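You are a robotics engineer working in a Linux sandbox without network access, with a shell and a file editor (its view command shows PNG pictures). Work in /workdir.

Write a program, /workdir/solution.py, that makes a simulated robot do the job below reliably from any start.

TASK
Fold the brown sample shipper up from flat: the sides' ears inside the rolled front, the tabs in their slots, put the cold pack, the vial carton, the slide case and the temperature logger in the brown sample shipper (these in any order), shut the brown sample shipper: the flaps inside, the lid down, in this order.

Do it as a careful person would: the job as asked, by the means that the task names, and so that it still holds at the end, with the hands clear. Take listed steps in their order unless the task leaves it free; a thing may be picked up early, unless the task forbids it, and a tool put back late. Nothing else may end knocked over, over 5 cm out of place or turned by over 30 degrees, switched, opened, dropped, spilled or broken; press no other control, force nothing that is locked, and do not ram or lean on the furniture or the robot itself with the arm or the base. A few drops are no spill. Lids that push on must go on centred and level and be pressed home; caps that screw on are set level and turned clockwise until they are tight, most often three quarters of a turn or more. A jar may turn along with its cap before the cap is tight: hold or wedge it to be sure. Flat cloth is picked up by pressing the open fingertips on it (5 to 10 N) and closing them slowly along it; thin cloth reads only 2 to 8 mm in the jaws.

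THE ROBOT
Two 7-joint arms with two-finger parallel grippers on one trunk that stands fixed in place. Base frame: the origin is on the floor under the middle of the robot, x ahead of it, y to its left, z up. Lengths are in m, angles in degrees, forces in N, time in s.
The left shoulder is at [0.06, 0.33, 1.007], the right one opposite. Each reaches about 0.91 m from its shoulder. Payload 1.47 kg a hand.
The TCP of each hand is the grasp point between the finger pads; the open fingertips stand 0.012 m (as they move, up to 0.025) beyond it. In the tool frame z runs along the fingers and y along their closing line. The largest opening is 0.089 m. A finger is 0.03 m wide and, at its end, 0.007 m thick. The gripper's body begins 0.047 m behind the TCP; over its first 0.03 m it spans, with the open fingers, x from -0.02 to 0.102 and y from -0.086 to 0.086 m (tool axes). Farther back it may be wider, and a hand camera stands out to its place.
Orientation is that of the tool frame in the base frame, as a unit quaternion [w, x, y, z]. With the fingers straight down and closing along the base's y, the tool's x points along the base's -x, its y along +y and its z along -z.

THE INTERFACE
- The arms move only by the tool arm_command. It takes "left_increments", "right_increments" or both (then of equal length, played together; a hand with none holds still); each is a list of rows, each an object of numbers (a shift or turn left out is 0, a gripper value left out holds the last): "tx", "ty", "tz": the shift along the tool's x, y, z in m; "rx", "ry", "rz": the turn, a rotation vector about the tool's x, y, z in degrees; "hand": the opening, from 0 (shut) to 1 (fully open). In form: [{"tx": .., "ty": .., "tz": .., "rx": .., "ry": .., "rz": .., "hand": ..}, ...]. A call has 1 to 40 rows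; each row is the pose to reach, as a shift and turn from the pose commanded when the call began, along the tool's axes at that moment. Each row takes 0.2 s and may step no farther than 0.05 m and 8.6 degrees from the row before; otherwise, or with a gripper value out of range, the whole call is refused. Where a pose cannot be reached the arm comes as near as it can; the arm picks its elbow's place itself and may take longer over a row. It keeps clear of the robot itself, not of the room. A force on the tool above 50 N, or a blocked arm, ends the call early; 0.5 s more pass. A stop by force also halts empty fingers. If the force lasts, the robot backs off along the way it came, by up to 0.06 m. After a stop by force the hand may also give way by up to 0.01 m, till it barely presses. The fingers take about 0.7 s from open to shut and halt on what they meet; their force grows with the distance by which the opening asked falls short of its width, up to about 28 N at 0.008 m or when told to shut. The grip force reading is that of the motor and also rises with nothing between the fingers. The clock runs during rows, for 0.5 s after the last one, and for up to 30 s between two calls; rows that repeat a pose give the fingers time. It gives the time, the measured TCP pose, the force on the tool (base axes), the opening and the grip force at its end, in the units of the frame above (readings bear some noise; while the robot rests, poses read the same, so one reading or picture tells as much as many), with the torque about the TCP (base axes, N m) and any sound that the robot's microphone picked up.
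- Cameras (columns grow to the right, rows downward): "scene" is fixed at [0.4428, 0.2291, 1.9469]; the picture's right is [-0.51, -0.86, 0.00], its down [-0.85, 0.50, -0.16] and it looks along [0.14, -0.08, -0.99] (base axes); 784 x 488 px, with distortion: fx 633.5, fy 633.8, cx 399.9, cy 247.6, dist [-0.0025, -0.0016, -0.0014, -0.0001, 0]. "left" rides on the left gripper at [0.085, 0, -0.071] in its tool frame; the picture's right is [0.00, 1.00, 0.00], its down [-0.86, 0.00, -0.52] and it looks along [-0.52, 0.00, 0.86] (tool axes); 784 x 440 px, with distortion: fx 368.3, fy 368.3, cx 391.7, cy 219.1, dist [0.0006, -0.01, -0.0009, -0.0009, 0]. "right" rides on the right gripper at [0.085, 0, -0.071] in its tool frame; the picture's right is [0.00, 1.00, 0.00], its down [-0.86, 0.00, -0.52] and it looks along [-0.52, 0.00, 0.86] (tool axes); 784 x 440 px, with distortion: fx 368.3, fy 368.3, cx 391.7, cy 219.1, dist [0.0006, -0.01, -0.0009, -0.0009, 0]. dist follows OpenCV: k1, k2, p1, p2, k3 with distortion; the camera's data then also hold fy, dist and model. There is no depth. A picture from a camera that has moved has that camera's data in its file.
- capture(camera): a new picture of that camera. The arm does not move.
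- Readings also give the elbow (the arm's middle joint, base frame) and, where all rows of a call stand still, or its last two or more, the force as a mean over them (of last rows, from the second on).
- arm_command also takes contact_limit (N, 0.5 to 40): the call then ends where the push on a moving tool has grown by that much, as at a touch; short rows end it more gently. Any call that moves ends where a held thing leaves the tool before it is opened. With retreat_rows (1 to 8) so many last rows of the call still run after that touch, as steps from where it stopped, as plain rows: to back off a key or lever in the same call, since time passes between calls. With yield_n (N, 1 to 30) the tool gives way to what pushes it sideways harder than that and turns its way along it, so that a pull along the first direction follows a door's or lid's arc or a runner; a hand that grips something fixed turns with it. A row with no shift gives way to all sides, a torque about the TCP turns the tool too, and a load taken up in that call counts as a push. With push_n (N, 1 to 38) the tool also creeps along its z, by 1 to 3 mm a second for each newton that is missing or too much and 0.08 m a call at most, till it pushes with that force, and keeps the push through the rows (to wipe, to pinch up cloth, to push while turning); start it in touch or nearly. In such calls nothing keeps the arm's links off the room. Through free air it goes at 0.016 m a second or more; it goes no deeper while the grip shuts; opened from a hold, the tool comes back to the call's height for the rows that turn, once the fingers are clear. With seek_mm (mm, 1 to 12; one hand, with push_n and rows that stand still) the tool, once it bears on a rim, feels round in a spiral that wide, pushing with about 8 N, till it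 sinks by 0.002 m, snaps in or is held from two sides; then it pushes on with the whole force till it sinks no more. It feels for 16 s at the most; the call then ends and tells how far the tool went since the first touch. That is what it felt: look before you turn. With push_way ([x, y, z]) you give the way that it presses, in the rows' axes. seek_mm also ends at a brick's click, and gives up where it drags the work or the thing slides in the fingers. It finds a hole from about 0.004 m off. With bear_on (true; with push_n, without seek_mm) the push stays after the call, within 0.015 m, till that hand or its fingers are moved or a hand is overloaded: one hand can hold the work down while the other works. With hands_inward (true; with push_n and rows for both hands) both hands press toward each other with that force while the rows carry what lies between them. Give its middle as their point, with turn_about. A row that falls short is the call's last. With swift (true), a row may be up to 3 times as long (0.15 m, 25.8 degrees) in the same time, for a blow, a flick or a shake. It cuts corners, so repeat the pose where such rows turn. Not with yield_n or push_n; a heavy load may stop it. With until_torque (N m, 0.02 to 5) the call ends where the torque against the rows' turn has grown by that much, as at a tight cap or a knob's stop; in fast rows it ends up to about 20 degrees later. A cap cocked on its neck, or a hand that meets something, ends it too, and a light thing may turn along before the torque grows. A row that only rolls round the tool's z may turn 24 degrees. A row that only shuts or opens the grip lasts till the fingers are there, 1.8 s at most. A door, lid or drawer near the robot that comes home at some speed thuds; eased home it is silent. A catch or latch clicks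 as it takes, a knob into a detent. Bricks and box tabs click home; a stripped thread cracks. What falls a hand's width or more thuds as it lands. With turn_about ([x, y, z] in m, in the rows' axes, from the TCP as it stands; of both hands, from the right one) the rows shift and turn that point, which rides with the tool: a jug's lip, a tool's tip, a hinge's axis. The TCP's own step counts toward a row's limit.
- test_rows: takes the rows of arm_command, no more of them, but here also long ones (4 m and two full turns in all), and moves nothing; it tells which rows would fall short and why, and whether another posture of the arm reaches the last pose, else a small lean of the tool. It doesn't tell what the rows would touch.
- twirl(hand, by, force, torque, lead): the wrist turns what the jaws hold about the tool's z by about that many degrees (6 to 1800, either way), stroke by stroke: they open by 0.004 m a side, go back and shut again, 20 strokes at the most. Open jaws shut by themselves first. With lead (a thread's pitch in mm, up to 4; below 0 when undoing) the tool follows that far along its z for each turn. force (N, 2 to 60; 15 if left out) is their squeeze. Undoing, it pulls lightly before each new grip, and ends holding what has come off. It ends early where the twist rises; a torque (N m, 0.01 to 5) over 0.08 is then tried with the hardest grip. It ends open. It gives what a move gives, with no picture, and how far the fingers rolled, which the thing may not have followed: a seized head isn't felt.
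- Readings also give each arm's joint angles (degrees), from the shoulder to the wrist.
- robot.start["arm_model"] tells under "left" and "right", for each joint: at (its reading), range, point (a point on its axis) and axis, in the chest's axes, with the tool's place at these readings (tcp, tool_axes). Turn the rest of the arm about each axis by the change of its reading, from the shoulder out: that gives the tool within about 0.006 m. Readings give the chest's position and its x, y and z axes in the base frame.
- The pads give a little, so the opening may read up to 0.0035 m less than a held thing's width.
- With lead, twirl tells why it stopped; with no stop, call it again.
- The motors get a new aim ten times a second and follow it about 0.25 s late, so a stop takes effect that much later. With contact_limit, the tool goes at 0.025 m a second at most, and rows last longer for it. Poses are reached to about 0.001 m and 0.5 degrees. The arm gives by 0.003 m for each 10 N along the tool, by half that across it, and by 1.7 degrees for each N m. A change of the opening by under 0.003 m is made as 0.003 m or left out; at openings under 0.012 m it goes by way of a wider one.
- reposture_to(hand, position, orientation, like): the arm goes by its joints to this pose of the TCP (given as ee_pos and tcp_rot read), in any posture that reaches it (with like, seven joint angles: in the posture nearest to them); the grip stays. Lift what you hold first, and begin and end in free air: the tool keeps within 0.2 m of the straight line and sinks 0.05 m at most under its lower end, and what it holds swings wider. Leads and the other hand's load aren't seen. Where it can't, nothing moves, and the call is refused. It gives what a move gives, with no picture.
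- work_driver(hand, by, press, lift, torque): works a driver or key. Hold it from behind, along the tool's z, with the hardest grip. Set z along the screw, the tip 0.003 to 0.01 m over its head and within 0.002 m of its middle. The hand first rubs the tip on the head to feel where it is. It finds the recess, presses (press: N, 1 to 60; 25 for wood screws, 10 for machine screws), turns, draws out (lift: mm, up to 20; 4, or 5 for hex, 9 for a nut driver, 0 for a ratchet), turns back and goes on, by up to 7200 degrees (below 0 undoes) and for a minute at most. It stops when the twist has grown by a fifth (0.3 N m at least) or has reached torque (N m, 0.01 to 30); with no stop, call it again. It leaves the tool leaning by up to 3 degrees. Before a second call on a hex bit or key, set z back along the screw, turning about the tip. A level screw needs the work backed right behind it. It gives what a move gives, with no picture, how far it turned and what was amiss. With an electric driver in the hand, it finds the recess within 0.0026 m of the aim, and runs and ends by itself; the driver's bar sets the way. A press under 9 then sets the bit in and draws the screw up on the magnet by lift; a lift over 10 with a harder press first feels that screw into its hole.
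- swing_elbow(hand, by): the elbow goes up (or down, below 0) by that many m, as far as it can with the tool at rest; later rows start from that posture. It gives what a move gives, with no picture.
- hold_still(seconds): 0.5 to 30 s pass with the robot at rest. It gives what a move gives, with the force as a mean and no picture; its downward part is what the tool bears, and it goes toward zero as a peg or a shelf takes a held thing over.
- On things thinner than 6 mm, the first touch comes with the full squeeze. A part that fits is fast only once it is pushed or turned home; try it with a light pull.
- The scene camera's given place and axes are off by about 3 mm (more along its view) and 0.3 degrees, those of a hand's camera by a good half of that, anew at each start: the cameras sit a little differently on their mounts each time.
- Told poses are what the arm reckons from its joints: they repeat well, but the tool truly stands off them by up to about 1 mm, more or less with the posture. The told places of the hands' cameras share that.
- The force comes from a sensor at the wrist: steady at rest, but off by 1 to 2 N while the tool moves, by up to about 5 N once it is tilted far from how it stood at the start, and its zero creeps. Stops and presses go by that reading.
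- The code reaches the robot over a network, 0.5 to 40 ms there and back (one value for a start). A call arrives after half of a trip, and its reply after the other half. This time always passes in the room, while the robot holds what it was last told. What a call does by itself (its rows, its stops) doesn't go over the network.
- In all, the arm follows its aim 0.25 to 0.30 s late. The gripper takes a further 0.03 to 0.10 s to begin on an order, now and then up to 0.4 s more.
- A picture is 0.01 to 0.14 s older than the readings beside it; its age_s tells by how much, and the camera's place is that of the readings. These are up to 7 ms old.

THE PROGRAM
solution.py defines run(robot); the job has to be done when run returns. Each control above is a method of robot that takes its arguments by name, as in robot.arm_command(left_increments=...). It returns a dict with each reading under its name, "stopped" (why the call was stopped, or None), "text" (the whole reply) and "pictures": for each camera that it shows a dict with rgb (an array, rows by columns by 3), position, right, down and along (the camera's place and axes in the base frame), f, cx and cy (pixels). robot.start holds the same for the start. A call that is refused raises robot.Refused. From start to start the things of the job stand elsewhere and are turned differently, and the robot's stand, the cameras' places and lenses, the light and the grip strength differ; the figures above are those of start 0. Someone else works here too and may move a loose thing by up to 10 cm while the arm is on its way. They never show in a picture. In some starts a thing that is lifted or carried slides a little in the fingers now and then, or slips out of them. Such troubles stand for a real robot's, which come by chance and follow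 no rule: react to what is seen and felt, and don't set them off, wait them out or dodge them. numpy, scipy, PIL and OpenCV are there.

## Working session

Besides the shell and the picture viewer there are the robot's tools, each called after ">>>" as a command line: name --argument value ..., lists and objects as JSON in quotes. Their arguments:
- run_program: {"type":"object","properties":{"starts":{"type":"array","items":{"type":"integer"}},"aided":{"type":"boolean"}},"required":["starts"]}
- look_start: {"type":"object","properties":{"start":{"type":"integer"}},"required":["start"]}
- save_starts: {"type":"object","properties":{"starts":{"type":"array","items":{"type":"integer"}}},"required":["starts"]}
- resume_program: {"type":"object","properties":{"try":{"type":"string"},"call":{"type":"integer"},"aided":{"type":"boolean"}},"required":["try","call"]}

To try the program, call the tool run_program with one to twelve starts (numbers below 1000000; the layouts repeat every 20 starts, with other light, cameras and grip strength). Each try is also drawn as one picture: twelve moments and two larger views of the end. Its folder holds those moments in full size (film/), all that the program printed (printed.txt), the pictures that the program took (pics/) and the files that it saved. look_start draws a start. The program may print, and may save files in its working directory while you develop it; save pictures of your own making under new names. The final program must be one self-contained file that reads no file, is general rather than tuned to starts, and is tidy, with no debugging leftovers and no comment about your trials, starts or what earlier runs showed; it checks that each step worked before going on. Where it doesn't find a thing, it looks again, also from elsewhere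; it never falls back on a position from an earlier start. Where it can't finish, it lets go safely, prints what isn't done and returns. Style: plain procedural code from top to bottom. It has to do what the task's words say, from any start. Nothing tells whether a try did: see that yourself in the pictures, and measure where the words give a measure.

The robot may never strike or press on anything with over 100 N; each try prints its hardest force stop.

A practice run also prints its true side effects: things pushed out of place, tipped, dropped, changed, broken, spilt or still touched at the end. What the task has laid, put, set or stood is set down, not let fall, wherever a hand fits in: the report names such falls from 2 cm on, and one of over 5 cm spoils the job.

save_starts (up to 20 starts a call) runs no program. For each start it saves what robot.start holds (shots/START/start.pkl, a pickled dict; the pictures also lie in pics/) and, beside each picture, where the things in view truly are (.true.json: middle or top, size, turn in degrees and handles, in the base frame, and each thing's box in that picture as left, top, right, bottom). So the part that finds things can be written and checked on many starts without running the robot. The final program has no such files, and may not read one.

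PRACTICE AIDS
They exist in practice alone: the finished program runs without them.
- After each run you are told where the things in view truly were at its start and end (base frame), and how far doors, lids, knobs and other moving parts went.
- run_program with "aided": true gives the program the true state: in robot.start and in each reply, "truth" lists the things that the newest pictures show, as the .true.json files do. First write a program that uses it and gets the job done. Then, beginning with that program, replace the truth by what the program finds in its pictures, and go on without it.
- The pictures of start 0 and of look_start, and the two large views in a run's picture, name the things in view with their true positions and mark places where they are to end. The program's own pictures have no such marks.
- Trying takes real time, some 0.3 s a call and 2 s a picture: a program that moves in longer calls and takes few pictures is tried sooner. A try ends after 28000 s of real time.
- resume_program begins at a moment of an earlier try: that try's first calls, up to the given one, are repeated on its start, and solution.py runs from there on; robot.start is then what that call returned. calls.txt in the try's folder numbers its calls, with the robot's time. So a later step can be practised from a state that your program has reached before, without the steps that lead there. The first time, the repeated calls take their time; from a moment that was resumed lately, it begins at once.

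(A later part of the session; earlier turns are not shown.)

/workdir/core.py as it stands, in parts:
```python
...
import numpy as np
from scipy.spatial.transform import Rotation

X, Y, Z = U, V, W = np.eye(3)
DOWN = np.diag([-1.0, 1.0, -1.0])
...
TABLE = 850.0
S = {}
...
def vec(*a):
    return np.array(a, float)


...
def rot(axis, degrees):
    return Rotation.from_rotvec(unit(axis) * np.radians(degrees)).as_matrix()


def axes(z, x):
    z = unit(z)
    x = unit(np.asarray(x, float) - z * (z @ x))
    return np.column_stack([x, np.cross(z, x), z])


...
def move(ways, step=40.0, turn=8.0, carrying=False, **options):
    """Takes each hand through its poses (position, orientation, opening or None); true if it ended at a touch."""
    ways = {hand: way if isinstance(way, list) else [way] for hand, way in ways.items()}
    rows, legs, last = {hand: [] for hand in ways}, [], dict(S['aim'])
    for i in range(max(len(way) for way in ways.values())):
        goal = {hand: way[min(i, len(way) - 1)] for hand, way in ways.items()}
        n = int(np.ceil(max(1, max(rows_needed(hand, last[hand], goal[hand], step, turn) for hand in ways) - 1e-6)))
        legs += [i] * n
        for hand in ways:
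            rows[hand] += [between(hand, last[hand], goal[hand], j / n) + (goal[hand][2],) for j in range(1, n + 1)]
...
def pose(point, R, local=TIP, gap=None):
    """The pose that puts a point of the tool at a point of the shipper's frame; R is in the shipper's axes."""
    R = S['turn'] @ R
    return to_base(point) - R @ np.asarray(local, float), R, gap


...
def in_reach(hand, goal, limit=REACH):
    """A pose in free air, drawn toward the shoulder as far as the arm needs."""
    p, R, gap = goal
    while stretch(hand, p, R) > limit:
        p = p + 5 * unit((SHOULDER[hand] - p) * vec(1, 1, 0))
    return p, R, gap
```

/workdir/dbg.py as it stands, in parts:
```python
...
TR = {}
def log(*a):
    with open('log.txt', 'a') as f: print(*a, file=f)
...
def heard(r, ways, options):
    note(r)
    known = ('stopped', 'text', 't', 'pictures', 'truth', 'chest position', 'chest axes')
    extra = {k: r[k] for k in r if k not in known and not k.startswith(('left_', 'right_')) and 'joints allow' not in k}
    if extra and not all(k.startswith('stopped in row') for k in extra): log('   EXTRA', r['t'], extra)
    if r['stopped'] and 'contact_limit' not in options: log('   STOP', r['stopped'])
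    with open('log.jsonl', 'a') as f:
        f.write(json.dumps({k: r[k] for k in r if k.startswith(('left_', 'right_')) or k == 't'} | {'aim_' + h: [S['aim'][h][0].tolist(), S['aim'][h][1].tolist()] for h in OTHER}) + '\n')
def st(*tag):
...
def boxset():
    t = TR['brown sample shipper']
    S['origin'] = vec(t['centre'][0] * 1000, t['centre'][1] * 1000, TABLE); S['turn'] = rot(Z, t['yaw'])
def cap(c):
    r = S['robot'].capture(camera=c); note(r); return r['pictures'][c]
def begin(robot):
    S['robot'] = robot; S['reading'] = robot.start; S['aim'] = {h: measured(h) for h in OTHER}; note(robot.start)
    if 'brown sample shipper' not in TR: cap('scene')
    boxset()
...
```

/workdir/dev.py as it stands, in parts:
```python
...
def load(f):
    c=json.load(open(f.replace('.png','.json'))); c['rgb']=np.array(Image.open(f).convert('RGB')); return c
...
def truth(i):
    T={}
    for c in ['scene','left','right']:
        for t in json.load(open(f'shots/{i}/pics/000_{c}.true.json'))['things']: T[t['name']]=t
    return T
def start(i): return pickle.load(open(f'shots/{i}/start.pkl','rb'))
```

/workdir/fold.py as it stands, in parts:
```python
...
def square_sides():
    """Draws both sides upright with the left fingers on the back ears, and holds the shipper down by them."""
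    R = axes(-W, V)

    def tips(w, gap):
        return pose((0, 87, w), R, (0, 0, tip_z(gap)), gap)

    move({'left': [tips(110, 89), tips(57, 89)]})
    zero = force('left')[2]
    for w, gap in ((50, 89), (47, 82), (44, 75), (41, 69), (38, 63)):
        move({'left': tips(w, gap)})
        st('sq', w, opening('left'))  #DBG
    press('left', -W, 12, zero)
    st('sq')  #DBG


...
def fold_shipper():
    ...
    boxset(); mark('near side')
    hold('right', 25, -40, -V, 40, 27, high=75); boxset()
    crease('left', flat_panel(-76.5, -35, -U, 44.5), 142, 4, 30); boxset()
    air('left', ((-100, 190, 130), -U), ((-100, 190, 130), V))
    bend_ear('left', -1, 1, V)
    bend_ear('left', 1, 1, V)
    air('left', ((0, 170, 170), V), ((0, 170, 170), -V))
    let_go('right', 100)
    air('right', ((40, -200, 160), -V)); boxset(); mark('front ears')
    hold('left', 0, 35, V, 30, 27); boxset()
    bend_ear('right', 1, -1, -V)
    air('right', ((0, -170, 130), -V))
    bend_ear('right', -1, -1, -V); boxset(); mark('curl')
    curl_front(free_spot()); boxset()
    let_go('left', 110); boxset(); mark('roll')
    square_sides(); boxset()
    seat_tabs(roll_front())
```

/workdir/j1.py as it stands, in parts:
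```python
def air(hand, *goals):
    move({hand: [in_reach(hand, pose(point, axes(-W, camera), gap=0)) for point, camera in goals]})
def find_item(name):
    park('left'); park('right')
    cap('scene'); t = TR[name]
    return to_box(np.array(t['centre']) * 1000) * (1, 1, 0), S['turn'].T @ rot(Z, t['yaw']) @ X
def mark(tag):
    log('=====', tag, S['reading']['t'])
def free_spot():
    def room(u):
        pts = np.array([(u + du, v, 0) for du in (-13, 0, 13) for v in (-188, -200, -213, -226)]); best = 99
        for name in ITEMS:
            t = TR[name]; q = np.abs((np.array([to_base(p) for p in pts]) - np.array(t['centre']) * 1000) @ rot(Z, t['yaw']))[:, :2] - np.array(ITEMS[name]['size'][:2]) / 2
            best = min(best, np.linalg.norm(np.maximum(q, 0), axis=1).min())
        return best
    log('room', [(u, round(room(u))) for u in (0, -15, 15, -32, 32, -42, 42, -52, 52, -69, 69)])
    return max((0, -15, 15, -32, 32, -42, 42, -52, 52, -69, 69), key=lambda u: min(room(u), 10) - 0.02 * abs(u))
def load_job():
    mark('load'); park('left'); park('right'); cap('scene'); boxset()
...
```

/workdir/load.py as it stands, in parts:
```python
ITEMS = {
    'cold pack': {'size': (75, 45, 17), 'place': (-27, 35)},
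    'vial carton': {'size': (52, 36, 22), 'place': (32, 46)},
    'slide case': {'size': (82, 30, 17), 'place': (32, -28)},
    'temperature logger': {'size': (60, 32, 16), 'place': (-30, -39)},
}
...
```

View /workdir/v/a.png

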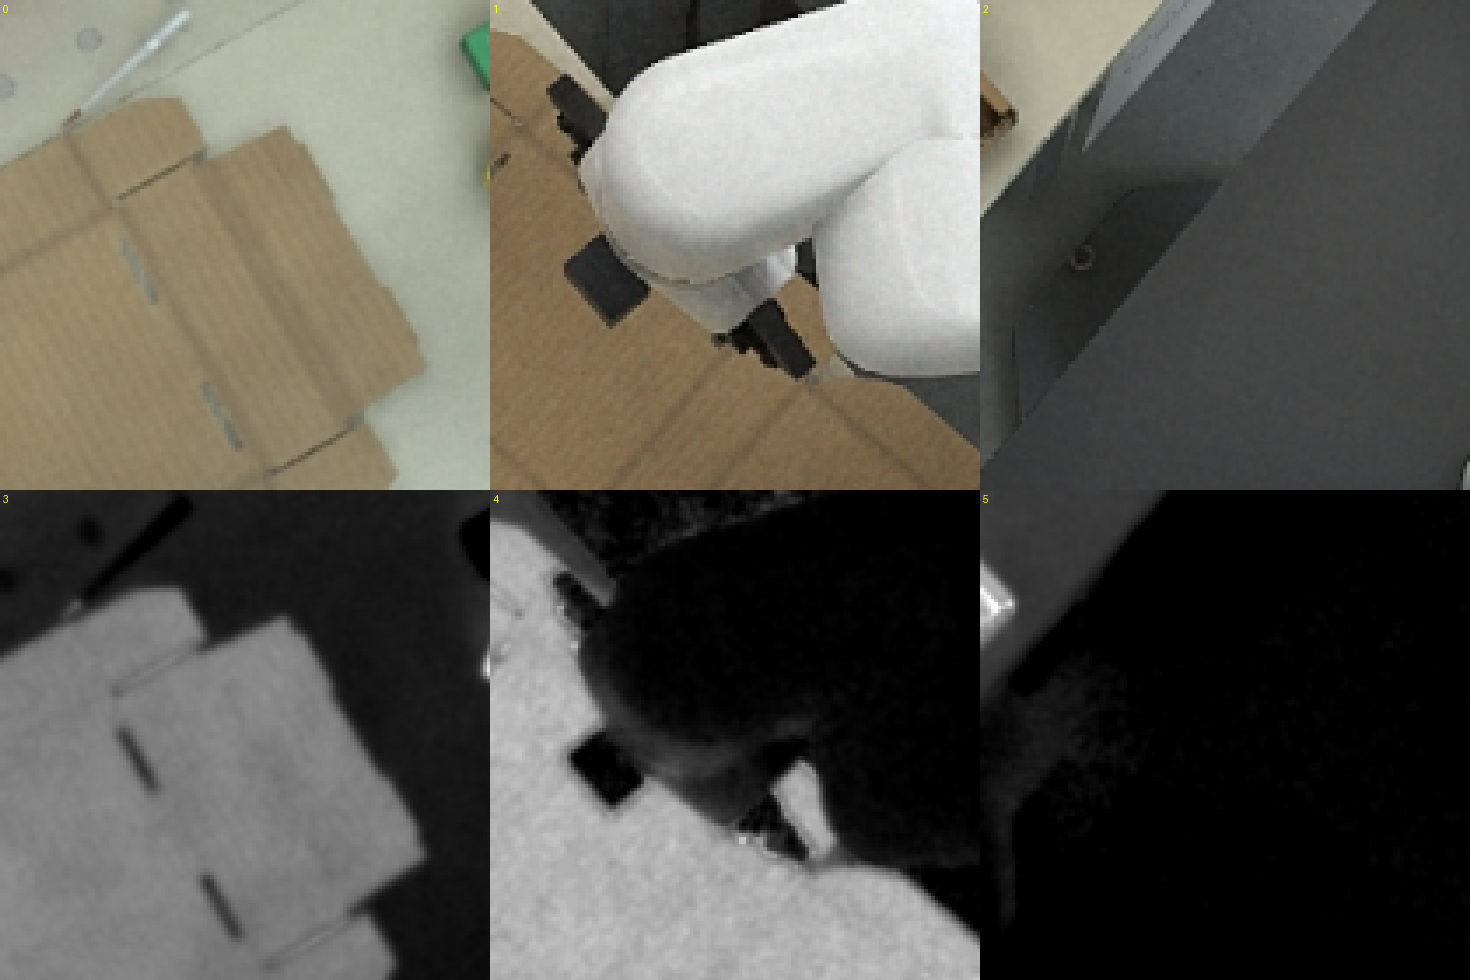

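```bash
cd /workdir; cat > see.py <<'E'


def both_sides(*points):
    return list(points) + [(-u, v) for u, v in points]


def blank_panels():
    """Each panel of the blank: its parent, a point on its crease, the way it points when flat, and its outline."""
    panels = {
        'base': (None, (0, 0), U, both_sides((76.5, -91.5), (76.5, 91.5))),
        'front': ('base', (0, -91.5), -V, both_sides((77.5, -91.5), (77.5, -136.5))),
        'roof': ('front', (0, -136.5), -V, both_sides((73, -136.5), (73, -143.3))),
        'inner': ('roof', (0, -143.3), -V, both_sides((73, -143.3), (73, -185.5))),
        'back': ('base', (0, 91.5), V, both_sides((76, 91.5), (76, 136.5))),
        'lid': ('back', (0, 136.5), V, both_sides((71.5, 136.5), (71.5, 309.5))),
        'flap': ('lid', (0, 309.5), V, both_sides((66, 309.5), (66, 328), (55, 345.5))),
    }
    for su, side in ((-1, 'near'), (1, 'far')):
        for name, parent, hinge, out, outline in (
            ('side', 'base', (76.5, 0), su * U, [(76.5, -88.3), (121, -88.3), (121, 88.3), (76.5, 88.3)]),
            ('front ear', side + ' side', (0, -88.3), -V, [(79, -88.3), (119.5, -88.3), (119.5, -127), (109, -146), (79, -146)]),
            ('back ear', side + ' side', (0, 88.3), V, [(79, 88.3), (119.5, 88.3), (119.5, 121.5), (109, 140.5), (79, 140.5)]),
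            ('tab', 'inner', (0, -185.5), -V, [(24, -185.5), (59, -185.5), (59, -188), (24, -188)]),
            ('wing', 'lid', (71.5, 0), su * U, [(71.5, 143), (108.5, 182), (108.5, 288), (71.5, 302)]),
        ):
            panels[side + ' ' + name] = (parent, (su * hinge[0], hinge[1]), out, [(su * u, v) for u, v in outline])
    return panels


PANELS = blank_panels()
TINT = {'shipper': vec(0.12, 0.14), 'cold pack': vec(-0.52, -0.5), 'vial carton': vec(0.08, 0.64), 'slide case': vec(-0.65, 0.23), 'temperature logger': vec(0.46, 0.44)}


def solids(thing):
    """A thing as convex sets of corners, each marked as firm or as the room that a loose panel may take."""
    if thing in ITEMS:
        return [(np.array([(x, y, z) for x in (-0.5, 0.5) for y in (-0.5, 0.5) for z in (0, 1)]) * ITEMS[thing]['size'], True)]
    found = []
    for name, panel in PANELS.items():
        corners, firm = np.array([(u, v, w) for u, v in panel[3] for w in (0, 3)], float), True
        while name:
            angles, (name, hinge, out, _) = S['folds'].get(name, (0,)), PANELS[name]
            corners = np.vstack([(corners - (*hinge, 1.5)) @ rot(np.cross(out, W), a).T + (*hinge, 1.5) for a in angles])
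            firm = firm and len(angles) == 1
        found.append((corners, firm))
    return found


def placed(points, place):
    """Points of a thing in the base frame; a place is x, y and yaw on the table."""
    return points @ rot(Z, place[2]).T + (place[0], place[1], TABLE)


def take_picture(camera):
    picture = S['robot'].capture(camera=camera)['pictures'][camera]
    return prepared(picture, camera)


def prepared(picture, camera):
    logs = np.log(cv2.GaussianBlur(picture['rgb'].astype(np.float32), (0, 0), 0.8) + 12)
    return picture | {'name': camera, 'chroma': logs[..., :2] - logs[..., 1:]}


def in_camera(picture, points):
    """Points of the base frame in a camera's axes, corrected for how the camera sits on its mount."""
    mount, frame = S['mount'][picture['name']], np.column_stack([picture[key] for key in ('right', 'down', 'along')])
    return ((points - np.array(picture['position']) * 1000) @ frame + mount[:3]) @ Rotation.from_rotvec(mount[3:], degrees=True).as_matrix()


def rays(local):
    return local[..., :2] / np.maximum(local[..., 2:], 1)


def chroma_at(picture, ray):
    """The picture's chroma along a grid of rays; not a number outside the picture."""
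    x, y = np.moveaxis(np.clip(ray, -2, 2), -1, 0)
    (k1, k2, p1, p2, k3), r = picture.get('dist', np.zeros(5)), x * x + y * y
    gain = 1 + r * (k1 + r * (k2 + r * k3))
    column = picture['f'] * (x * gain + 2 * p1 * x * y + p2 * (r + 2 * x * x)) + picture['cx']
    row = picture.get('fy', picture['f']) * (y * gain + 2 * p2 * x * y + p1 * (r + 2 * y * y)) + picture['cy']
    return cv2.remap(picture['chroma'], column.astype(np.float32), row.astype(np.float32), cv2.INTER_LINEAR, borderValue=(np.nan, np.nan))


def likeness(picture, chroma, thing):
    """How far each chroma has gone from the table's toward the thing's (1), and whether it passes for the thing's."""
    tint, rest = TINT[thing], np.nan_to_num(chroma - S['table'][picture['name']], nan=0)
    along, across = rest @ tint / (tint @ tint), rest @ (tint[1], -tint[0]) / (tint @ tint)
    return along, (along > 0.5) & (along < 2.5) & (np.abs(across) < (0.8 if thing == 'shipper' else 0.45) * along)


def table_grid(x, y, z=0):
    return np.stack(np.broadcast_arrays(np.asarray(x, float)[:, None], y, z), -1)


def search(picture, thing, x, y, yaws):
    """The place on this grid of the table where the thing's outline best frames its colour, and how well (0 to 1)."""
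    cell, height = x[1] - x[0], ITEMS[thing]['size'][2] if thing in ITEMS else 3
    alike = likeness(picture, chroma_at(picture, rays(in_camera(picture, table_grid(x, y, TABLE + height)))), thing)[1].astype(np.float32)
    shape = solids(thing)
    half = int(max(np.linalg.norm(corners[:, :2], axis=1).max() for corners, _ in shape) / cell) + 8
    best = (-1, None)
    for yaw in yaws:
        mask = np.zeros((2 * half + 1,) * 2, np.uint8)
        for corners, _ in shape:
            cv2.fillConvexPoly(mask, cv2.convexHull(np.round((corners @ rot(Z, yaw).T)[:, 1::-1] / cell + half).astype(np.int32)), 1)
        inside, outside = (cv2.distanceTransform(side, cv2.DIST_L2, 3) for side in (mask, 1 - mask))
        rim, around = (inside > 0) & (inside < (3.5 if thing in ITEMS else 8)), (outside > 1) & (outside < 7)
        score = cv2.filter2D(alike, -1, rim / rim.sum() - around / around.sum(), borderType=cv2.BORDER_CONSTANT)
        i, j = np.unravel_index(score.argmax(), score.shape)
        best = max(best, (score[i, j], vec(x[i], y[j], yaw)), key=lambda entry: entry[0])
    return best[1], best[0]


def silhouette(picture, thing, place, reach):
    """Points on the firm part of a thing's outline in a picture, their outward normals, and the hulls of its solids."""
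    points, normals, hulls = [np.zeros((0, 3))], [np.zeros((0, 2))], []
    for corners, firm in solids(thing):
        local = in_camera(picture, placed(corners, place))
        hull = ConvexHull(rays(local))
        hulls.append(hull.equations)
        for ends, equation in zip(hull.simplices, hull.equations):
            n = int(np.linalg.norm(corners[ends[0]] - corners[ends[1]]) / 4)
            if firm and n > 2 and local[ends, 2].min() > 1:
                points.append(np.linspace(*corners[ends], n + 2)[1:-1])
                normals.append(np.tile(equation[:2], (n, 1)))
    points, normals = np.vstack(points), np.vstack(normals)
    local = in_camera(picture, placed(points, place))
    probes = rays(local)[:, None] + normals[:, None] * np.linspace(1, reach + 3, 4)[:, None] / local[:, None, 2:]
    free = ~covered(probes, hulls).any(1) & (local[:, 2] > 80)
    return points[free], normals[free], hulls


def covered(ray, hulls, margin=0):
    return np.any([(ray @ hull[:, :2].T + hull[:, 2] < margin).all(-1) for hull in hulls], 0)


def find_edges(picture, thing, place, reach):
    """Outline points for which the picture shows an edge within reach, their normals and the edge's ray along them."""
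    points, normals, _ = silhouette(picture, thing, place, reach)
    if not len(points):
        return picture, points, normals, np.zeros(0)
    local = in_camera(picture, placed(points, place))
    pitch = np.maximum(0.5 / picture['f'], 0.4 / local[:, 2])
    offsets = np.arange(-int(reach / 0.4) - 4, int(reach / 0.4) + 5) * pitch[:, None]
    chroma = chroma_at(picture, rays(local)[:, None] + normals[:, None] * offsets[..., None])
    along, alike = likeness(picture, chroma, thing)
    along = np.clip(along, -0.3, 1.6)
    step = sum(along[:, 4 - k:-4 - k] - np.roll(along, -k, 1)[:, 4:-4] for k in (1, 2, 3))
    step *= alike[:, :-8] & (along[:, 8:] < 0.5) & np.isfinite(chroma[:, 8:, 0]) & (np.abs(offsets[:, 4:-4]) * local[:, 2:] < reach)
    weight = np.maximum(step - 0.8 * step.max(1, keepdims=True), 0) * (np.abs(np.arange(step.shape[1]) - step.argmax(1)[:, None]) < 4)
    good = step.max(1) > 1
    edge = (rays(local) * normals).sum(1) + (weight * offsets[:, 4:-4]).sum(1) / np.maximum(weight.sum(1), 1e-9)
    return picture, points[good], normals[good], edge[good]


def misfit(edges, place):
    """How far, in mm, the found edges lie from the outline at this place."""
    apart = []
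    for picture, points, normals, edge in edges:
        local = in_camera(picture, placed(points, place))
        apart.append(((rays(local) * normals).sum(1) - edge) * local[:, 2])
    return np.concatenate(apart)


def fit(pictures, thing, guess, cameras=()):
    """Fits a thing's place to the edges in these pictures, and with it the mounts of the named cameras.

    Also gives how many edge points agree along the thing's width and along its length."""
    spread = np.concatenate([(30, 30, 10)] + [np.repeat((3, 0.3) if name == 'scene' else (1.7, 0.17), 3) for name in cameras])
    prior = np.r_[guess, np.zeros(6 * len(cameras))]

    def errors(values):
        S['mount'].update(zip(cameras, values[3:].reshape(-1, 6)))
        apart = misfit(edges, values[:3])
        return np.r_[np.sign(apart) * np.sqrt(np.log1p((apart * 8 / reach) ** 2)), (values - prior) / spread * 2]

    values = prior
    for reach in (16, 12, 8, 5):
        errors_now = S['mount'].update(zip(cameras, values[3:].reshape(-1, 6)))
        edges = [find_edges(picture, thing, values[:3], reach) for picture in pictures]
        values = least_squares(errors, values, x_scale=spread, max_nfev=25).x
    errors(values)
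    agree = np.abs(misfit(edges, values[:3])) < 1.5
    moved = [np.abs(misfit(edges, values[:3] + shift) - misfit(edges, values[:3])) > 0.6 for shift in rot(Z, values[2]).T[:2]]
    S['edges'] = edges  #DBG
    return values[:3], min((agree & sensed).sum() for sensed in moved)
E
cat > t2.py <<'E'
import sys, time
from dev import start, truth
exec(open('core.py').read()); from scipy.spatial import ConvexHull; from scipy.optimize import least_squares
exec(open('load.py').read()); exec(open('see.py').read())
np.set_printoptions(precision=1, suppress=True, linewidth=200)
res={}
for i in range(20):
    s=start(i); T=truth(i); S['folds']={}; S['mount']={c:np.zeros(6) for c in ('scene','left','right')}; S['table']={}
    P={c:prepared(s['pictures'][c],c) for c in s['pictures']}; p=P['scene']; t0=time.time()
    S['table']['scene']=np.nanmedian(chroma_at(p,rays(in_camera(p,table_grid(np.arange(400,750,5),np.arange(-400,600,5),TABLE)))),(0,1))
    g,sc=search(p,'shipper',np.arange(100,1000,3),np.arange(-500,800,3),range(-45,46,3))
    t=T['brown sample shipper']; tp=vec(t['centre'][0]*1000,t['centre'][1]*1000,t['yaw'])
    for c in P:
        ch=chroma_at(P[c],rays(in_camera(P[c],placed(table_grid(np.arange(-60,60,5),np.arange(-170,320,5),3),g))))
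        if c=='scene':
            ch=ch[likeness(p,ch,'shipper')[1]][None]
        S['table'][c]=np.nan_to_num(np.nanmedian(ch,(0,1)))-TINT['shipper']
    pl,n=fit([p],'shipper',g); t1=time.time()
    pl2,n2=fit(list(P.values()),'shipper',pl,('scene','left','right'))
    out=[]
    for e in S['edges']:
        r=misfit([e],pl2); out.append('%s %d %.2f'%(e[0]['name'],len(r),np.median(np.abs(r)) if len(r) else 0))
        for q,x in zip(e[1],r): res.setdefault((e[0]['name']=='scene',round(abs(q[0])/12)*12,round(q[1]/24)*24),[]).append(x)
    print(i,'%.2f'%sc,g-tp,pl-tp,n,pl2-tp,n2,out,'%.1f %.1f'%(t1-t0,time.time()-t1))
    o=[]
    for name in ITEMS:
        g,sc=search(p,name,np.arange(200,850,1.5),np.arange(-450,300,1.5),range(0,180,6)); pl,n=fit([p],name,g)
        t=T[name]; d=pl-vec(t['centre'][0]*1000,t['centre'][1]*1000,t['yaw']); d[2]=(d[2]+90)%180-90; o.append('%.2f %s %d'%(sc,d,n))
    print('    ',o)
import pickle; pickle.dump(res,open('v/res.pkl','wb'))
E
python3 t2.py 2>&1 | grep -v Warn | head -60
```

```text
  return fnb._ureduce(a, func=_nanmedian, keepdims=keepdims,
0 0.94 [ 3. -2.  0.] [ 2.  -3.1 -0.7] 63 [ 1.3 -3.8 -0.4] 236 ['scene 363 0.28', 'right 133 0.19', 'left 321 0.19'] 0.3 0.2
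     ['0.79 [ 1.5 -0.7  1. ] 11', '0.94 [ 2.5 -3.3 -0.2] 25', '0.90 [ 2.  -4.5  1.1] 11', '0.96 [ 2.3 -4.2  1.9] 8']
1 0.88 [ 2. -5. -1.] [ 4.4 -5.4  0.3] 66 [-1.2 -2.9  0.5] 268 ['scene 365 0.24', 'right 242 0.18', 'left 335 0.17'] 0.3 0.2
     ['0.77 [-2.1 -1.9  6. ] 13', '0.96 [-2.4 -2.3 -1.3] 27', '0.81 [-1.8 -2.5 -1.8] 11', '0.74 [-2.3 -2.6 -1.1] 8']
2 0.43 [  -4. -397.   -9.] [   0.6 -383.7   -9.1] 2 [  13.2 -381.6   -8.9] 6 ['scene 43 0.28', 'right 10 0.34', 'left 0 0.00'] 0.3 0.2
     ['0.46 [ 2.6  4.  -0.1] 17', '0.90 [ 2.7  5.5 -1.1] 18', '0.50 [ 1.3  4.5 -0. ] 7', '0.56 [-73.  311.5   0. ] 0']
3 0.92 [3. 3. 0.] [ 2.7  3.8 -0.1] 109 [ 0.4 -0.8 -0.2] 270 ['scene 362 0.25', 'right 195 0.21', 'left 329 0.20'] 0.2 0.2
     ['0.78 [ 1.5  1.1 -3.8] 10', '0.96 [-0.5 -0.6 -3.6] 21', '0.85 [ 0.2 -2.2 -2.6] 11', '0.70 [-0.5 -1.7 -2.3] 9']
4 0.89 [-1. -6.  0.] [-0.  -3.6  0.1] 82 [-0.9 -1.3  0.2] 261 ['scene 364 0.20', 'right 278 0.21', 'left 320 0.20'] 0.2 0.2
     ['0.68 [-1.1 -0.9  0.2] 11', '0.94 [-0.8 -0.5 -0.3] 26', '0.84 [-0.9 -0.6  1.5] 15', '0.84 [-0.8  0.1 -3.6] 14']
5 0.89 [-2. -2.  1.] [-4.4 -0.6 -0.1] 85 [-0.5 -1.7  0.2] 272 ['scene 367 0.33', 'right 281 0.23', 'left 332 0.23'] 0.2 0.2
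     ['0.74 [ 0.1 -3.  -0.2] 11', '0.96 [ 0.3 -1.1  0.5] 23', '0.85 [ 0.2 -2.9  1. ] 7', '0.90 [ 0.1 -0.6 -4.7] 13']
6 0.84 [0. 5. 1.] [-3.4  5.1 -0.4] 68 [-0.5 -0.8  0.5] 267 ['scene 366 0.41', 'right 160 0.19', 'left 360 0.26'] 0.3 0.2
     ['0.77 [-0.  -3.2  1. ] 11', '0.88 [ 0.8 -1.9  0.7] 18', '0.72 [ 1.7 -2.7  0.8] 7', '0.76 [ 2.1 -1.   1. ] 14']
7 0.66 [-2.  0. -1.] [-2.4  0.2 -0.8] 75 [ 1.2 -1.8 -0.4] 221 ['scene 271 0.23', 'right 229 0.22', 'left 308 0.18'] 0.2 0.2
     ['0.74 [ 2.5 -0.  -2.4] 10', '0.28 [ -8.5   5.2 -89.2] 8', '0.59 [ 0.3 -1.  -0.5] 9', '0.95 [ 2.  -0.9 -5.5] 7']
8 0.92 [-2. -3. -1.] [ 0.7 -3.9 -0. ] 100 [-2.1 -1.4  0.2] 224 ['scene 364 0.28', 'right 137 0.26', 'left 290 0.24'] 0.3 0.2
     ['0.78 [-1.4  0.7 -2.2] 11', '0.95 [-2.9 -0.2  3. ] 19', '0.85 [-3.3 -2.4 -1.8] 13', '0.87 [-3.6 -2.2 -0.1] 14']
9 0.90 [-3. -4.  1.] [-6.4 -2.1  0.1] 104 [-1.7 -1.2  0.2] 277 ['scene 370 0.23', 'right 235 0.23', 'left 349 0.19'] 0.2 0.2
     ['0.82 [-3.6  0.9 -0.3] 14', '0.96 [-0.9 -0.5 -2.3] 24', '0.88 [-1.6 -1.4 -0.7] 7', '0.87 [-1.  -1.9 -2.5] 12']
10 0.89 [-2.  1.  1.] [-1.9  1.   0.5] 111 [-1.8 -1.7  0.6] 219 ['scene 366 0.24', 'right 0 0.00', 'left 344 0.22'] 0.3 0.2
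     ['0.73 [-0.7 -0.5 -0.1] 21', '0.94 [-1.2 -1.1 -0.6] 20', '0.84 [-1.2  0.1 -0.2] 20', '0.81 [-0.6  0.4 -2. ] 13']
11 0.57 [ 3. -1.  1.] [0.8 1.6 0.5] 52 [-0.7 -1.3  0.5] 226 ['scene 235 0.38', 'right 139 0.27', 'left 219 0.18'] 0.3 0.2
     ['0.77 [0.4 1.1 2.1] 11', '0.91 [ 0.8 -1.9  2.4] 20', '0.62 [1.2 1.5 0.1] 7', '0.66 [ 2.6 -0.4  0.9] 11']
12 0.62 [-3.  6.  0.] [-2.   4.8  0.4] 76 [-1.1 -3.8  0.3] 214 ['scene 256 0.36', 'right 134 0.19', 'left 250 0.19'] 0.3 0.2
     ['0.79 [-1.6 -2.3 -3.6] 18', '0.92 [-1.4 -2.2 -0.2] 24', '0.92 [-0.2 -4.5  0.8] 11', '0.89 [-0.6 -3.5 -1.8] 14']
13 0.58 [4. 3. 0.] [ 2.8  3.5 -0.5] 81 [-2.3 -1.8 -0.5] 194 ['scene 251 0.43', 'right 128 0.27', 'left 208 0.17'] 0.3 0.3
     ['0.73 [-1.9 -2.3  1.3] 11', '0.98 [-1.  -1.   0.3] 28', '0.82 [-1.  -1.8  1.6] 7', '0.84 [-1.4 -1.5  3.6] 11']
14 0.79 [-7.  4. -1.] [-5.8  3.9 -0.5] 108 [-1.5 -0.8 -0.2] 263 ['scene 311 0.31', 'right 227 0.18', 'left 330 0.19'] 0.3 0.2
     ['0.69 [-0.3 -0.5  0.4] 20', '0.84 [-1.1 -0.3 -0. ] 18', '0.77 [-0.  -0.6  0.2] 14', '0.84 [-0.3  0.   0.4] 15']
15 0.79 [ -9. -10.  -1.] [-7.2 -9.4  0.2] 112 [-0.9 -2.8  0.1] 275 ['scene 318 0.35', 'right 234 0.18', 'left 346 0.15'] 0.3 0.2
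     ['0.45 [-0.6 -2.4  0.2] 11', '0.76 [-0.1 -1.5  0.3] 18', '0.62 [ 0.1 -0.8 -0.1] 13', '0.73 [ 0.2 -1.4 -0.5] 16']
16 0.66 [ 4. -2.  1.] [ 3.2 -0.8  0.4] 80 [-0.2 -2.   0.4] 243 ['scene 256 0.32', 'right 198 0.21', 'left 342 0.20'] 0.3 0.2
     ['0.78 [ 0.6 -3.6  2.1] 10', '0.96 [ 0.8 -2.  -1. ] 25', '0.57 [1.5 0.6 0.1] 11', '0.68 [-1.1 -0.5 -2.1] 7']
17 0.89 [-5.  2.  1.] [-6.2  2.8  0.5] 99 [-1.4 -0.7  0.6] 261 ['scene 357 0.36', 'right 275 0.23', 'left 341 0.24'] 0.2 0.2
     ['0.77 [-3.1  1.9 -0.3] 14', '0.99 [-1.5  0.1  0.7] 26', '0.81 [-0.7 -1.8 -1. ] 11', '0.66 [-0.3 -1.3  0.4] 15']
18 0.89 [ 0. -7.  1.] [-1.5 -6.2  0.3] 108 [-1.3 -1.9  0.1] 249 ['scene 350 0.28', 'right 147 0.23', 'left 224 0.18'] 0.3 0.2
     ['0.84 [-1.   0.3 -3.9] 10', '0.95 [-2.2 -1.2  0.3] 18', '0.86 [-1.4 -2.5 -1.4] 11', '0.73 [-1.5 -2.  -0.8] 8']
19 0.85 [-2. -5.  0.] [-2.3 -3.8 -0. ] 106 [ 1.7 -2.6  0.1] 268 ['scene 354 0.42', 'right 181 0.22', 'left 362 0.25'] 0.3 0.2
     ['0.69 [ 3.4 -4.8 -1.6] 10', '0.85 [ 2.1 -3.1  1. ] 14', '0.78 [ 2.6 -4.2  0.3] 7', '0.80 [ 3.1 -4.3  0.4] 9']
```

```bash
cd /workdir; cat > t3.py <<'E'
import sys, time
from dev import start, truth
exec(open('core.py').read()); from scipy.spatial import ConvexHull; from scipy.optimize import least_squares
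exec(open('load.py').read()); exec(open('see.py').read())
np.set_printoptions(precision=2, suppress=True, linewidth=200)
import matplotlib; matplotlib.use('Agg')
E
python3 -c "import matplotlib" ; cat > t3.py <<'E'
import sys, time
from dev import start, truth
exec(open('core.py').read()); from scipy.spatial import ConvexHull; from scipy.optimize import least_squares
exec(open('load.py').read()); exec(open('see.py').read())
np.set_printoptions(precision=2, suppress=True, linewidth=200)
acc=[]; M=[]
for i in range(20):
    if i==2: continue
    s=start(i); T=truth(i); S['folds']={}; S['mount']={c:np.zeros(6) for c in ('scene','left','right')}; S['table']={}
    P={c:prepared(s['pictures'][c],c) for c in s['pictures']}; p=P['scene']
    t=T['brown sample shipper']; tp=vec(t['centre'][0]*1000,t['centre'][1]*1000,t['yaw'])
    for c in P:
        ch=chroma_at(P[c],rays(in_camera(P[c],placed(table_grid(np.arange(-60,60,5),np.arange(-170,320,5),3),tp))))
        ch=ch[np.isfinite(ch[...,0])]; ch=ch[ch.sum(-1)>0.25]
        S['table'][c]=np.nan_to_num(np.median(ch,0))-TINT['shipper']
    pl2,n2=fit(list(P.values()),'shipper',tp,('scene','left','right'))
    M.append(np.r_[pl2-tp,S['mount']['scene'],S['mount']['left'],S['mount']['right']])
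    # rectified mean picture in the fitted frame
    for c in ('left','right'):
        ch=chroma_at(P[c],rays(in_camera(P[c],placed(table_grid(np.arange(-135,135,0.4),np.arange(-200,360,0.4),3),pl2))))
        a=likeness(P[c],ch,'shipper')[0]; a[~np.isfinite(ch[...,0])]=np.nan; acc.append(a.astype(np.float16))
M=np.array(M); print(M.mean(0)); print(M.std(0))
A=np.nanmedian(np.array(acc),0).astype(np.float32); im=cv2.cvtColor(np.clip(np.nan_to_num(A)*200,0,255).astype(np.uint8),cv2.COLOR_GRAY2BGR)
for name,panel in PANELS.items():
    pts=np.array([((v+200)/0.4,(u+135)/0.4) for u,v in panel[3]]); cv2.polylines(im,[cv2.convexHull((pts*16).astype(np.int32))],True,(0,0,255),1,cv2.LINE_AA,4)
cv2.imwrite('v/a.png',im); np.save('v/A.npy',A)
E
python3 t3.py 2>&1 | grep -v -i warn; python3 -c "
import json;print([t for t in json.load(open('/workdir/shots/3/pics/000_scene.true.json'))['things'] if t['name']=='brown sample shipper'])"
```

```text
  return _methods._mean(a, axis=axis, dtype=dtype,
  ret = um.true_divide(
[-0.71 -1.86  0.14 -0.2  -0.73  1.65  0.04  0.09 -0.1   0.2   0.07  0.13 -0.1  -0.09 -0.02 -0.04 -0.13  0.01 -0.06 -0.03 -0.  ]
[1.12 0.92 0.33 1.27 1.41 3.46 0.14 0.18 0.15 0.84 1.47 2.16 0.12 0.1  0.05 0.9  0.89 1.26 0.12 0.1  0.08]
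[{'name': 'brown sample shipper', 'centre': [0.475, 0.199, 0.851], 'size': [0.153, 0.183, 0.003], 'yaw': -21.0, 'tilt': 0, 'foot_top_z': [0.85, 0.853], 'box': [349, 270, 488, 394]}]Traceback (most recent call last):
  File "<string>", line 1, in <module>
    import matplotlib
ModuleNotFoundError: No module named 'matplotlib'
```

View /workdir/v/a.png

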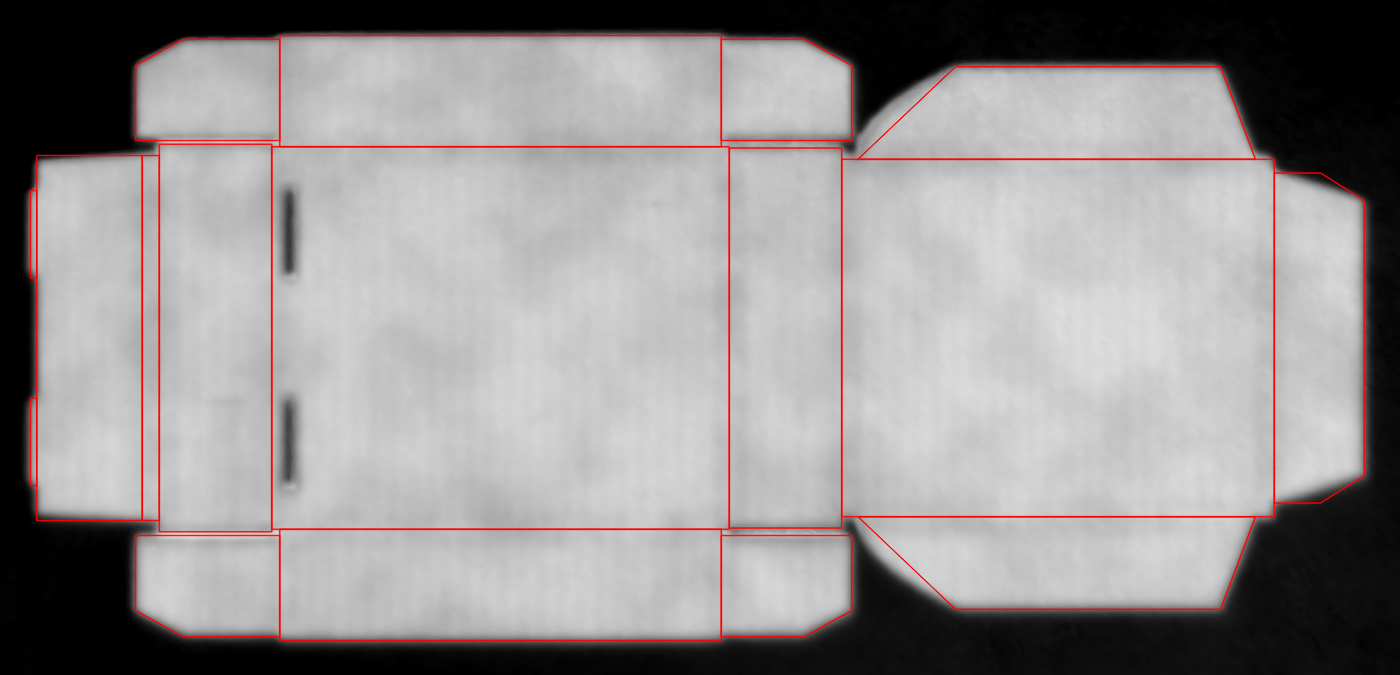

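```bash
cd /workdir; python3 - <<'E'
import numpy as np, cv2
A=np.load('v/A.npy'); A=np.nan_to_num(A)
u=np.arange(-135,135,0.4); v=np.arange(-200,360,0.4)
def edge_u(vv,su):
    col=A[:,int((vv+200)/0.4)-2:int((vv+200)/0.4)+3].mean(1); half=col[u*su>0] if su>0 else col[u<0][::-1]
    return (half>0.5).nonzero()[0].max()*0.4
for vv in (-182,-170,-160,-150,-144,-140,-135,-130,-120,-100,-60,0,60,100,120,125,130,138,143,146,150,155,160,165,170,175,180,185,200,250,285,290,295,300,304,308,312,320,330,340,344): print(vv,round(edge_u(vv,-1),1),round(edge_u(vv,1),1),end=' | ')
print()
for uu in (-100,-90,-65,-40,-10,10,40,65,90,100):
    row=A[int((uu+135)/0.4)-2:int((uu+135)/0.4)+3].mean(0)>0.5; print(uu,v[np.nonzero(np.diff(row))[0]].round(1)+0.2)
E
sed -i "s/ + picture\['cx'\]/ + picture['cx'] - 0.5/; s/ + picture\['cy'\]/ + picture['cy'] - 0.5/" see.py
sed -i "s/both_sides((66, 309.5), (66, 328), (55, 345.5))/both_sides((66, 309.5), (55, 345.5))/; s/both_sides((73, -143.3), (73, -185.5))/both_sides((73, -143.3), (71, -185.5))/; s/\[(71.5, 143), (108.5, 182)/[(71.5, 140.5), (85, 146), (97.5, 161), (108.5, 182)/" see.py
python3 t3.py 2>&1 | grep -v -i warn
```

```text
-182 70.8 70.4 | -170 71.6 71.6 | -160 72.4 72.0 | -150 72.8 72.8 | -144 109.6 110.0 | -140 112.0 112.0 | -135 114.4 114.4 | -130 117.2 116.8 | -120 118.8 118.8 | -100 118.8 118.8 | -60 120.8 120.8 | 0 120.8 120.8 | 60 120.8 120.8 | 100 119.2 118.8 | 120 118.8 118.8 | 125 116.8 117.2 | 130 114.4 114.4 | 138 110.4 110.4 | 143 80.0 76.0 | 146 83.2 82.0 | 150 88.4 86.8 | 155 92.8 91.2 | 160 96.4 95.2 | 165 99.2 98.4 | 170 102.4 101.6 | 175 104.8 104.0 | 180 107.6 106.8 | 185 108.4 108.4 | 200 108.8 108.4 | 250 108.8 108.4 | 285 108.8 108.4 | 290 103.2 103.6 | 295 91.6 91.6 | 300 78.0 78.0 | 304 73.2 72.4 | 308 71.6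 71.6 | 312 66.0 65.6 | 320 63.6 63.6 | 330 60.4 60.4 | 340 56.8 57.2 | 344 54.8 55.2 | 
-100 [-145.8  140.6  165.4  291.4]
-90 [-145.8  140.6  151.8  295.4]
-65 [-185.4  316.2]
-40 [-188.6  -86.6  -82.6  345.8]
-10 [-185.4  345.8]
10 [-185.4  345.8]
40 [-188.6  -86.6  -83.   345.8]
65 [-185.4  316.2]
90 [-146.2  140.6  152.6  295.8]
100 [-146.2  141.   166.2  291.8]
  return _methods._mean(a, axis=axis, dtype=dtype,
  ret = um.true_divide(
[-0.5  -1.27  0.15  0.14 -0.59  1.33  0.08  0.07 -0.11  0.4   0.32 -0.16 -0.08 -0.07 -0.02 -0.26  0.01 -0.29 -0.02 -0.05 -0.  ]
[1.05 0.93 0.33 1.31 1.47 3.36 0.14 0.16 0.15 0.82 1.49 2.14 0.12 0.1  0.06 0.88 0.89 1.32 0.11 0.09 0.08]
```

```bash
cd /workdir; for s in 0 8; do echo "--- $s"; sed -n '/===== lid/,$p' runs/045_start$s/log.txt | cut -c1-220; done; grep -h -o "test_rows.\{0,200\}" *.py | head -3
```

```text
--- 0
===== lid 470.3
477.4 side 2.9 L(-1 -0 0) R(-0 -1 -1)  | (-1 -2) 0.0 
485.4 tilt [0.567, 0.274, 0.906] L(-0 0 1) R(-1 -1 -1) BW=-2 | (-0 -3) 0.0 7
492.1 regrip L(-0 -0 -0) R(-0 -1 -0) LID=5 | (-0 -3) 0.0 
500.2 lid L(-0 -0 -1) R(-1 -2 -0) LID=42 | (-1 -4) 1.0 
509.5 free L(-1 -0 -1) R(-1 -1 -0)  | (-1 -4) 1.0 
510.8 fold 46 L(-0 -1 -0) R(-1 -1 -0)  | (1 -5) 1.0 
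512.0 fold 57 L(-3 -1 -0) R(2 -2 -1) LW=52 RW=60 | (2 -6) 1.0 
513.1 fold 68 L(-3 -1 0) R(2 -2 -1) LW=61 RW=74 | (4 -5) 1.0 
514.3 fold 79 L(-4 -1 -1) R(2 -3 0) LW=68 RW=89 | (6 -6) 1.0 
515.4 fold 90 L(-5 -0 -1) R(5 -2 0) LW=80 RW=104 | (5 -6) 0.0 
516.4 lower 140 L(-6 4 8) R(3 -3 0) LW=78 RW=108 | (10 -10) -1.0 
517.3 lower 146 L(-5 6 17) R(3 -3 2) WT=78 | (15 -17) -4.0 
518.4 lower 152 L(-14 16 30) R(6 -7 8) WT=74 IW=105 LID=44 LW=76 RW=99 | (17 -20) -4.0 
   EXTRA 519.6 {'stops so far': '1, the hardest at 57 N', 'stopped in row 3 (left hand)': 'the force on the tool passed its limit at 57 N (the readings are from after the stop); the commanded pose is now the measured one
   STOP stopped in row 3 (left hand): the force on the tool passed its limit at 57 N (the readings are from after the stop); the commanded pose is now the measured one
FAIL stopped in row 3 (left hand): the force on the tool passed its limit at 57 N (the readings are from after the stop); the commanded pose is now the measured one [('left_ee_pos', [0.5509, -0.0561, 0.9801]), ('left_joi
519.6 end L(-0 0 -0) R(-1 -2 -0) LS=88? RS=88? LFe=90? RFe=90? LBe=92? RBe=88? FW=90? WT=70? IW=109? BW=-2? LID=43? LW=71? RW=77? FL=100? | (25 -25) -5.0 
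--- 8
===== lid 454.1
461.1 side 3.2 L(0 -0 -0) R(-0 1 1) WT=79
468.4 tilt [0.411, 0.206, 0.907] L(-0 0 1) R(1 0 -0)  | (0 0) 0.0 7
474.9 regrip L(-0 0 0) R(0 0 0) LID=6
482.2 lid L(0 0 1) R(-0 -0 1) LID=43
491.4 free L(0 1 0) R(-0 0 0) 
492.7 fold 46 L(-0 0 1) R(0 0 0) 
493.9 fold 57 L(-3 1 2) R(2 -0 0) LW=52 RW=57
495.0 fold 68 L(-3 1 1) R(3 -1 0) LW=61 RW=71 | (2 -1) 0.0 
496.2 fold 79 L(-5 2 2) R(4 -2 -1) LW=68 RW=87 | (4 -1) 0.0 
497.3 fold 90 L(-7 2 1) R(9 -2 0) LS=91 LW=83 RW=93 | (3 -2) -2.0 
498.3 lower 140 L(-12 9 16) R(12 -3 3) LS=89 LW=79 RW=95 | (5 -11) -3.0 
499.2 lower 146 L(-16 15 32) R(13 -7 10) WT=76 IW=103 LW=76 RW=99 | (9 -21) -3.0 
   EXTRA 500.2 {'stops so far': '1, the hardest at 57 N', 'stopped in row 2 (left hand)': 'the force on the tool passed its limit at 57 N (the readings are from after the stop); the commanded pose is now the measured one
   STOP stopped in row 2 (left hand): the force on the tool passed its limit at 57 N (the readings are from after the stop); the commanded pose is now the measured one
FAIL stopped in row 2 (left hand): the force on the tool passed its limit at 57 N (the readings are from after the stop); the commanded pose is now the measured one [('left_ee_pos', [0.3711, -0.1282, 0.9811]), ('left_joi
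500.2 end L(-4 1 -0) R(5 -2 3) LS=88? RS=89? LFe=90? RFe=90? LBe=91? RBe=92? FW=90? WT=72? IW=106 BW=0? LID=43? LW=75? RW=95? FL=100? | (10 -25) -3.0 
```

```bash
cd /workdir; mkdir -p old; cp core.py fold.py load.py lid.py j1.py dbg.py old/; 
python3 - <<'E'
s=open('core.py').read()
s=s.replace("from scipy.spatial.transform import Rotation\n","from scipy.optimize import least_squares\nfrom scipy.spatial import ConvexHull\nfrom scipy.spatial.transform import Rotation\n")
s=s.replace("S = {}\n","""CAMERAS = ('scene', 'left', 'right')
ITEMS = {
    'cold pack': {'size': (75, 45, 17), 'spot': (-27, 35)},
    'vial carton': {'size': (52, 36, 22), 'spot': (32, 46)},
    'slide case': {'size': (82, 30, 17), 'spot': (32, -28)},
    'temperature logger': {'size': (60, 32, 16), 'spot': (-30, -39)},
}
S = {}
""")
s+='''

def air(hand, *goals):
    """Takes the shut hand through points over the shipper, fingers down; each goal also names the camera's side."""
    move({hand: [in_reach(hand, pose(point, axes(-W, camera), gap=0)) for point, camera in goals]})


def park(*hands):
    """Takes hands up and back, from where their cameras overlook the table."""
    ways = {}
    for hand in hands:
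        (p, R), side = S['aim'][hand], 1 if hand == 'left' else -1
        rest = vec(310, 330 * side, 1130)
        if np.linalg.norm(p - rest) > 5:
            ways[hand] = [in_reach(hand, (vec(p[0], p[1], max(p[2], 1000)), R, None)), (rest, rot(Z, 15 * side) @ DOWN, None)]
    if ways:
        move(ways)
'''
open('core.py','w').write(s)
s=open('see.py').read()
s=s.replace("        errors_now = S['mount'].update(zip(cameras, values[3:].reshape(-1, 6)))\n","")
s=s.replace("""        values = least_squares(errors, values, x_scale=spread, max_nfev=25).x
    errors(values)
""","""        values = least_squares(errors, values, x_scale=spread, max_nfev=25).x
        S['mount'].update(zip(cameras, values[3:].reshape(-1, 6)))
""")
open('see.py','w').write(s)
E
cat > p1.py <<'E'
def job():
    S['folds']={}; S['mount']={c:np.zeros(6) for c in CAMERAS}; S['table']={}
    park('left','right'); st('parked', S['reading']['left_joint angles'], S['reading']['right_joint angles'])
    for c in CAMERAS: cap(c)
    boxset()
    move({'left': in_reach('left', pose((20, 90, 200), rot(V,-20) @ axes(-W, U), gap=89)), 'right': (vec(S['origin'][0]-90, S['origin'][1]-290, 1090), rot(Z,-15)@DOWN, None)})
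    st('v', S['reading']['left_joint angles'], S['reading']['left_elbow'])
    cap('left'); cap('right')
    r=S['robot'].test_rows(left_increments=[{'tx':0.01},{'ty':-0.25},{'ty':-0.3,'tz':0.05},{'tx':0.6}]); log({k:v for k,v in r.items() if k not in ('pictures','truth')})
    r=S['robot'].test_rows(left_increments=[{'tx':0.01}]); log({k:v for k,v in r.items() if k not in ('pictures','truth')})
    json.dump(TR, open('truth.json','w'))
def run(robot):
    begin(robot); job()
E
python3 build.py see.py p1.py; python3 -c "import solution"
```

```text
(no output)
```

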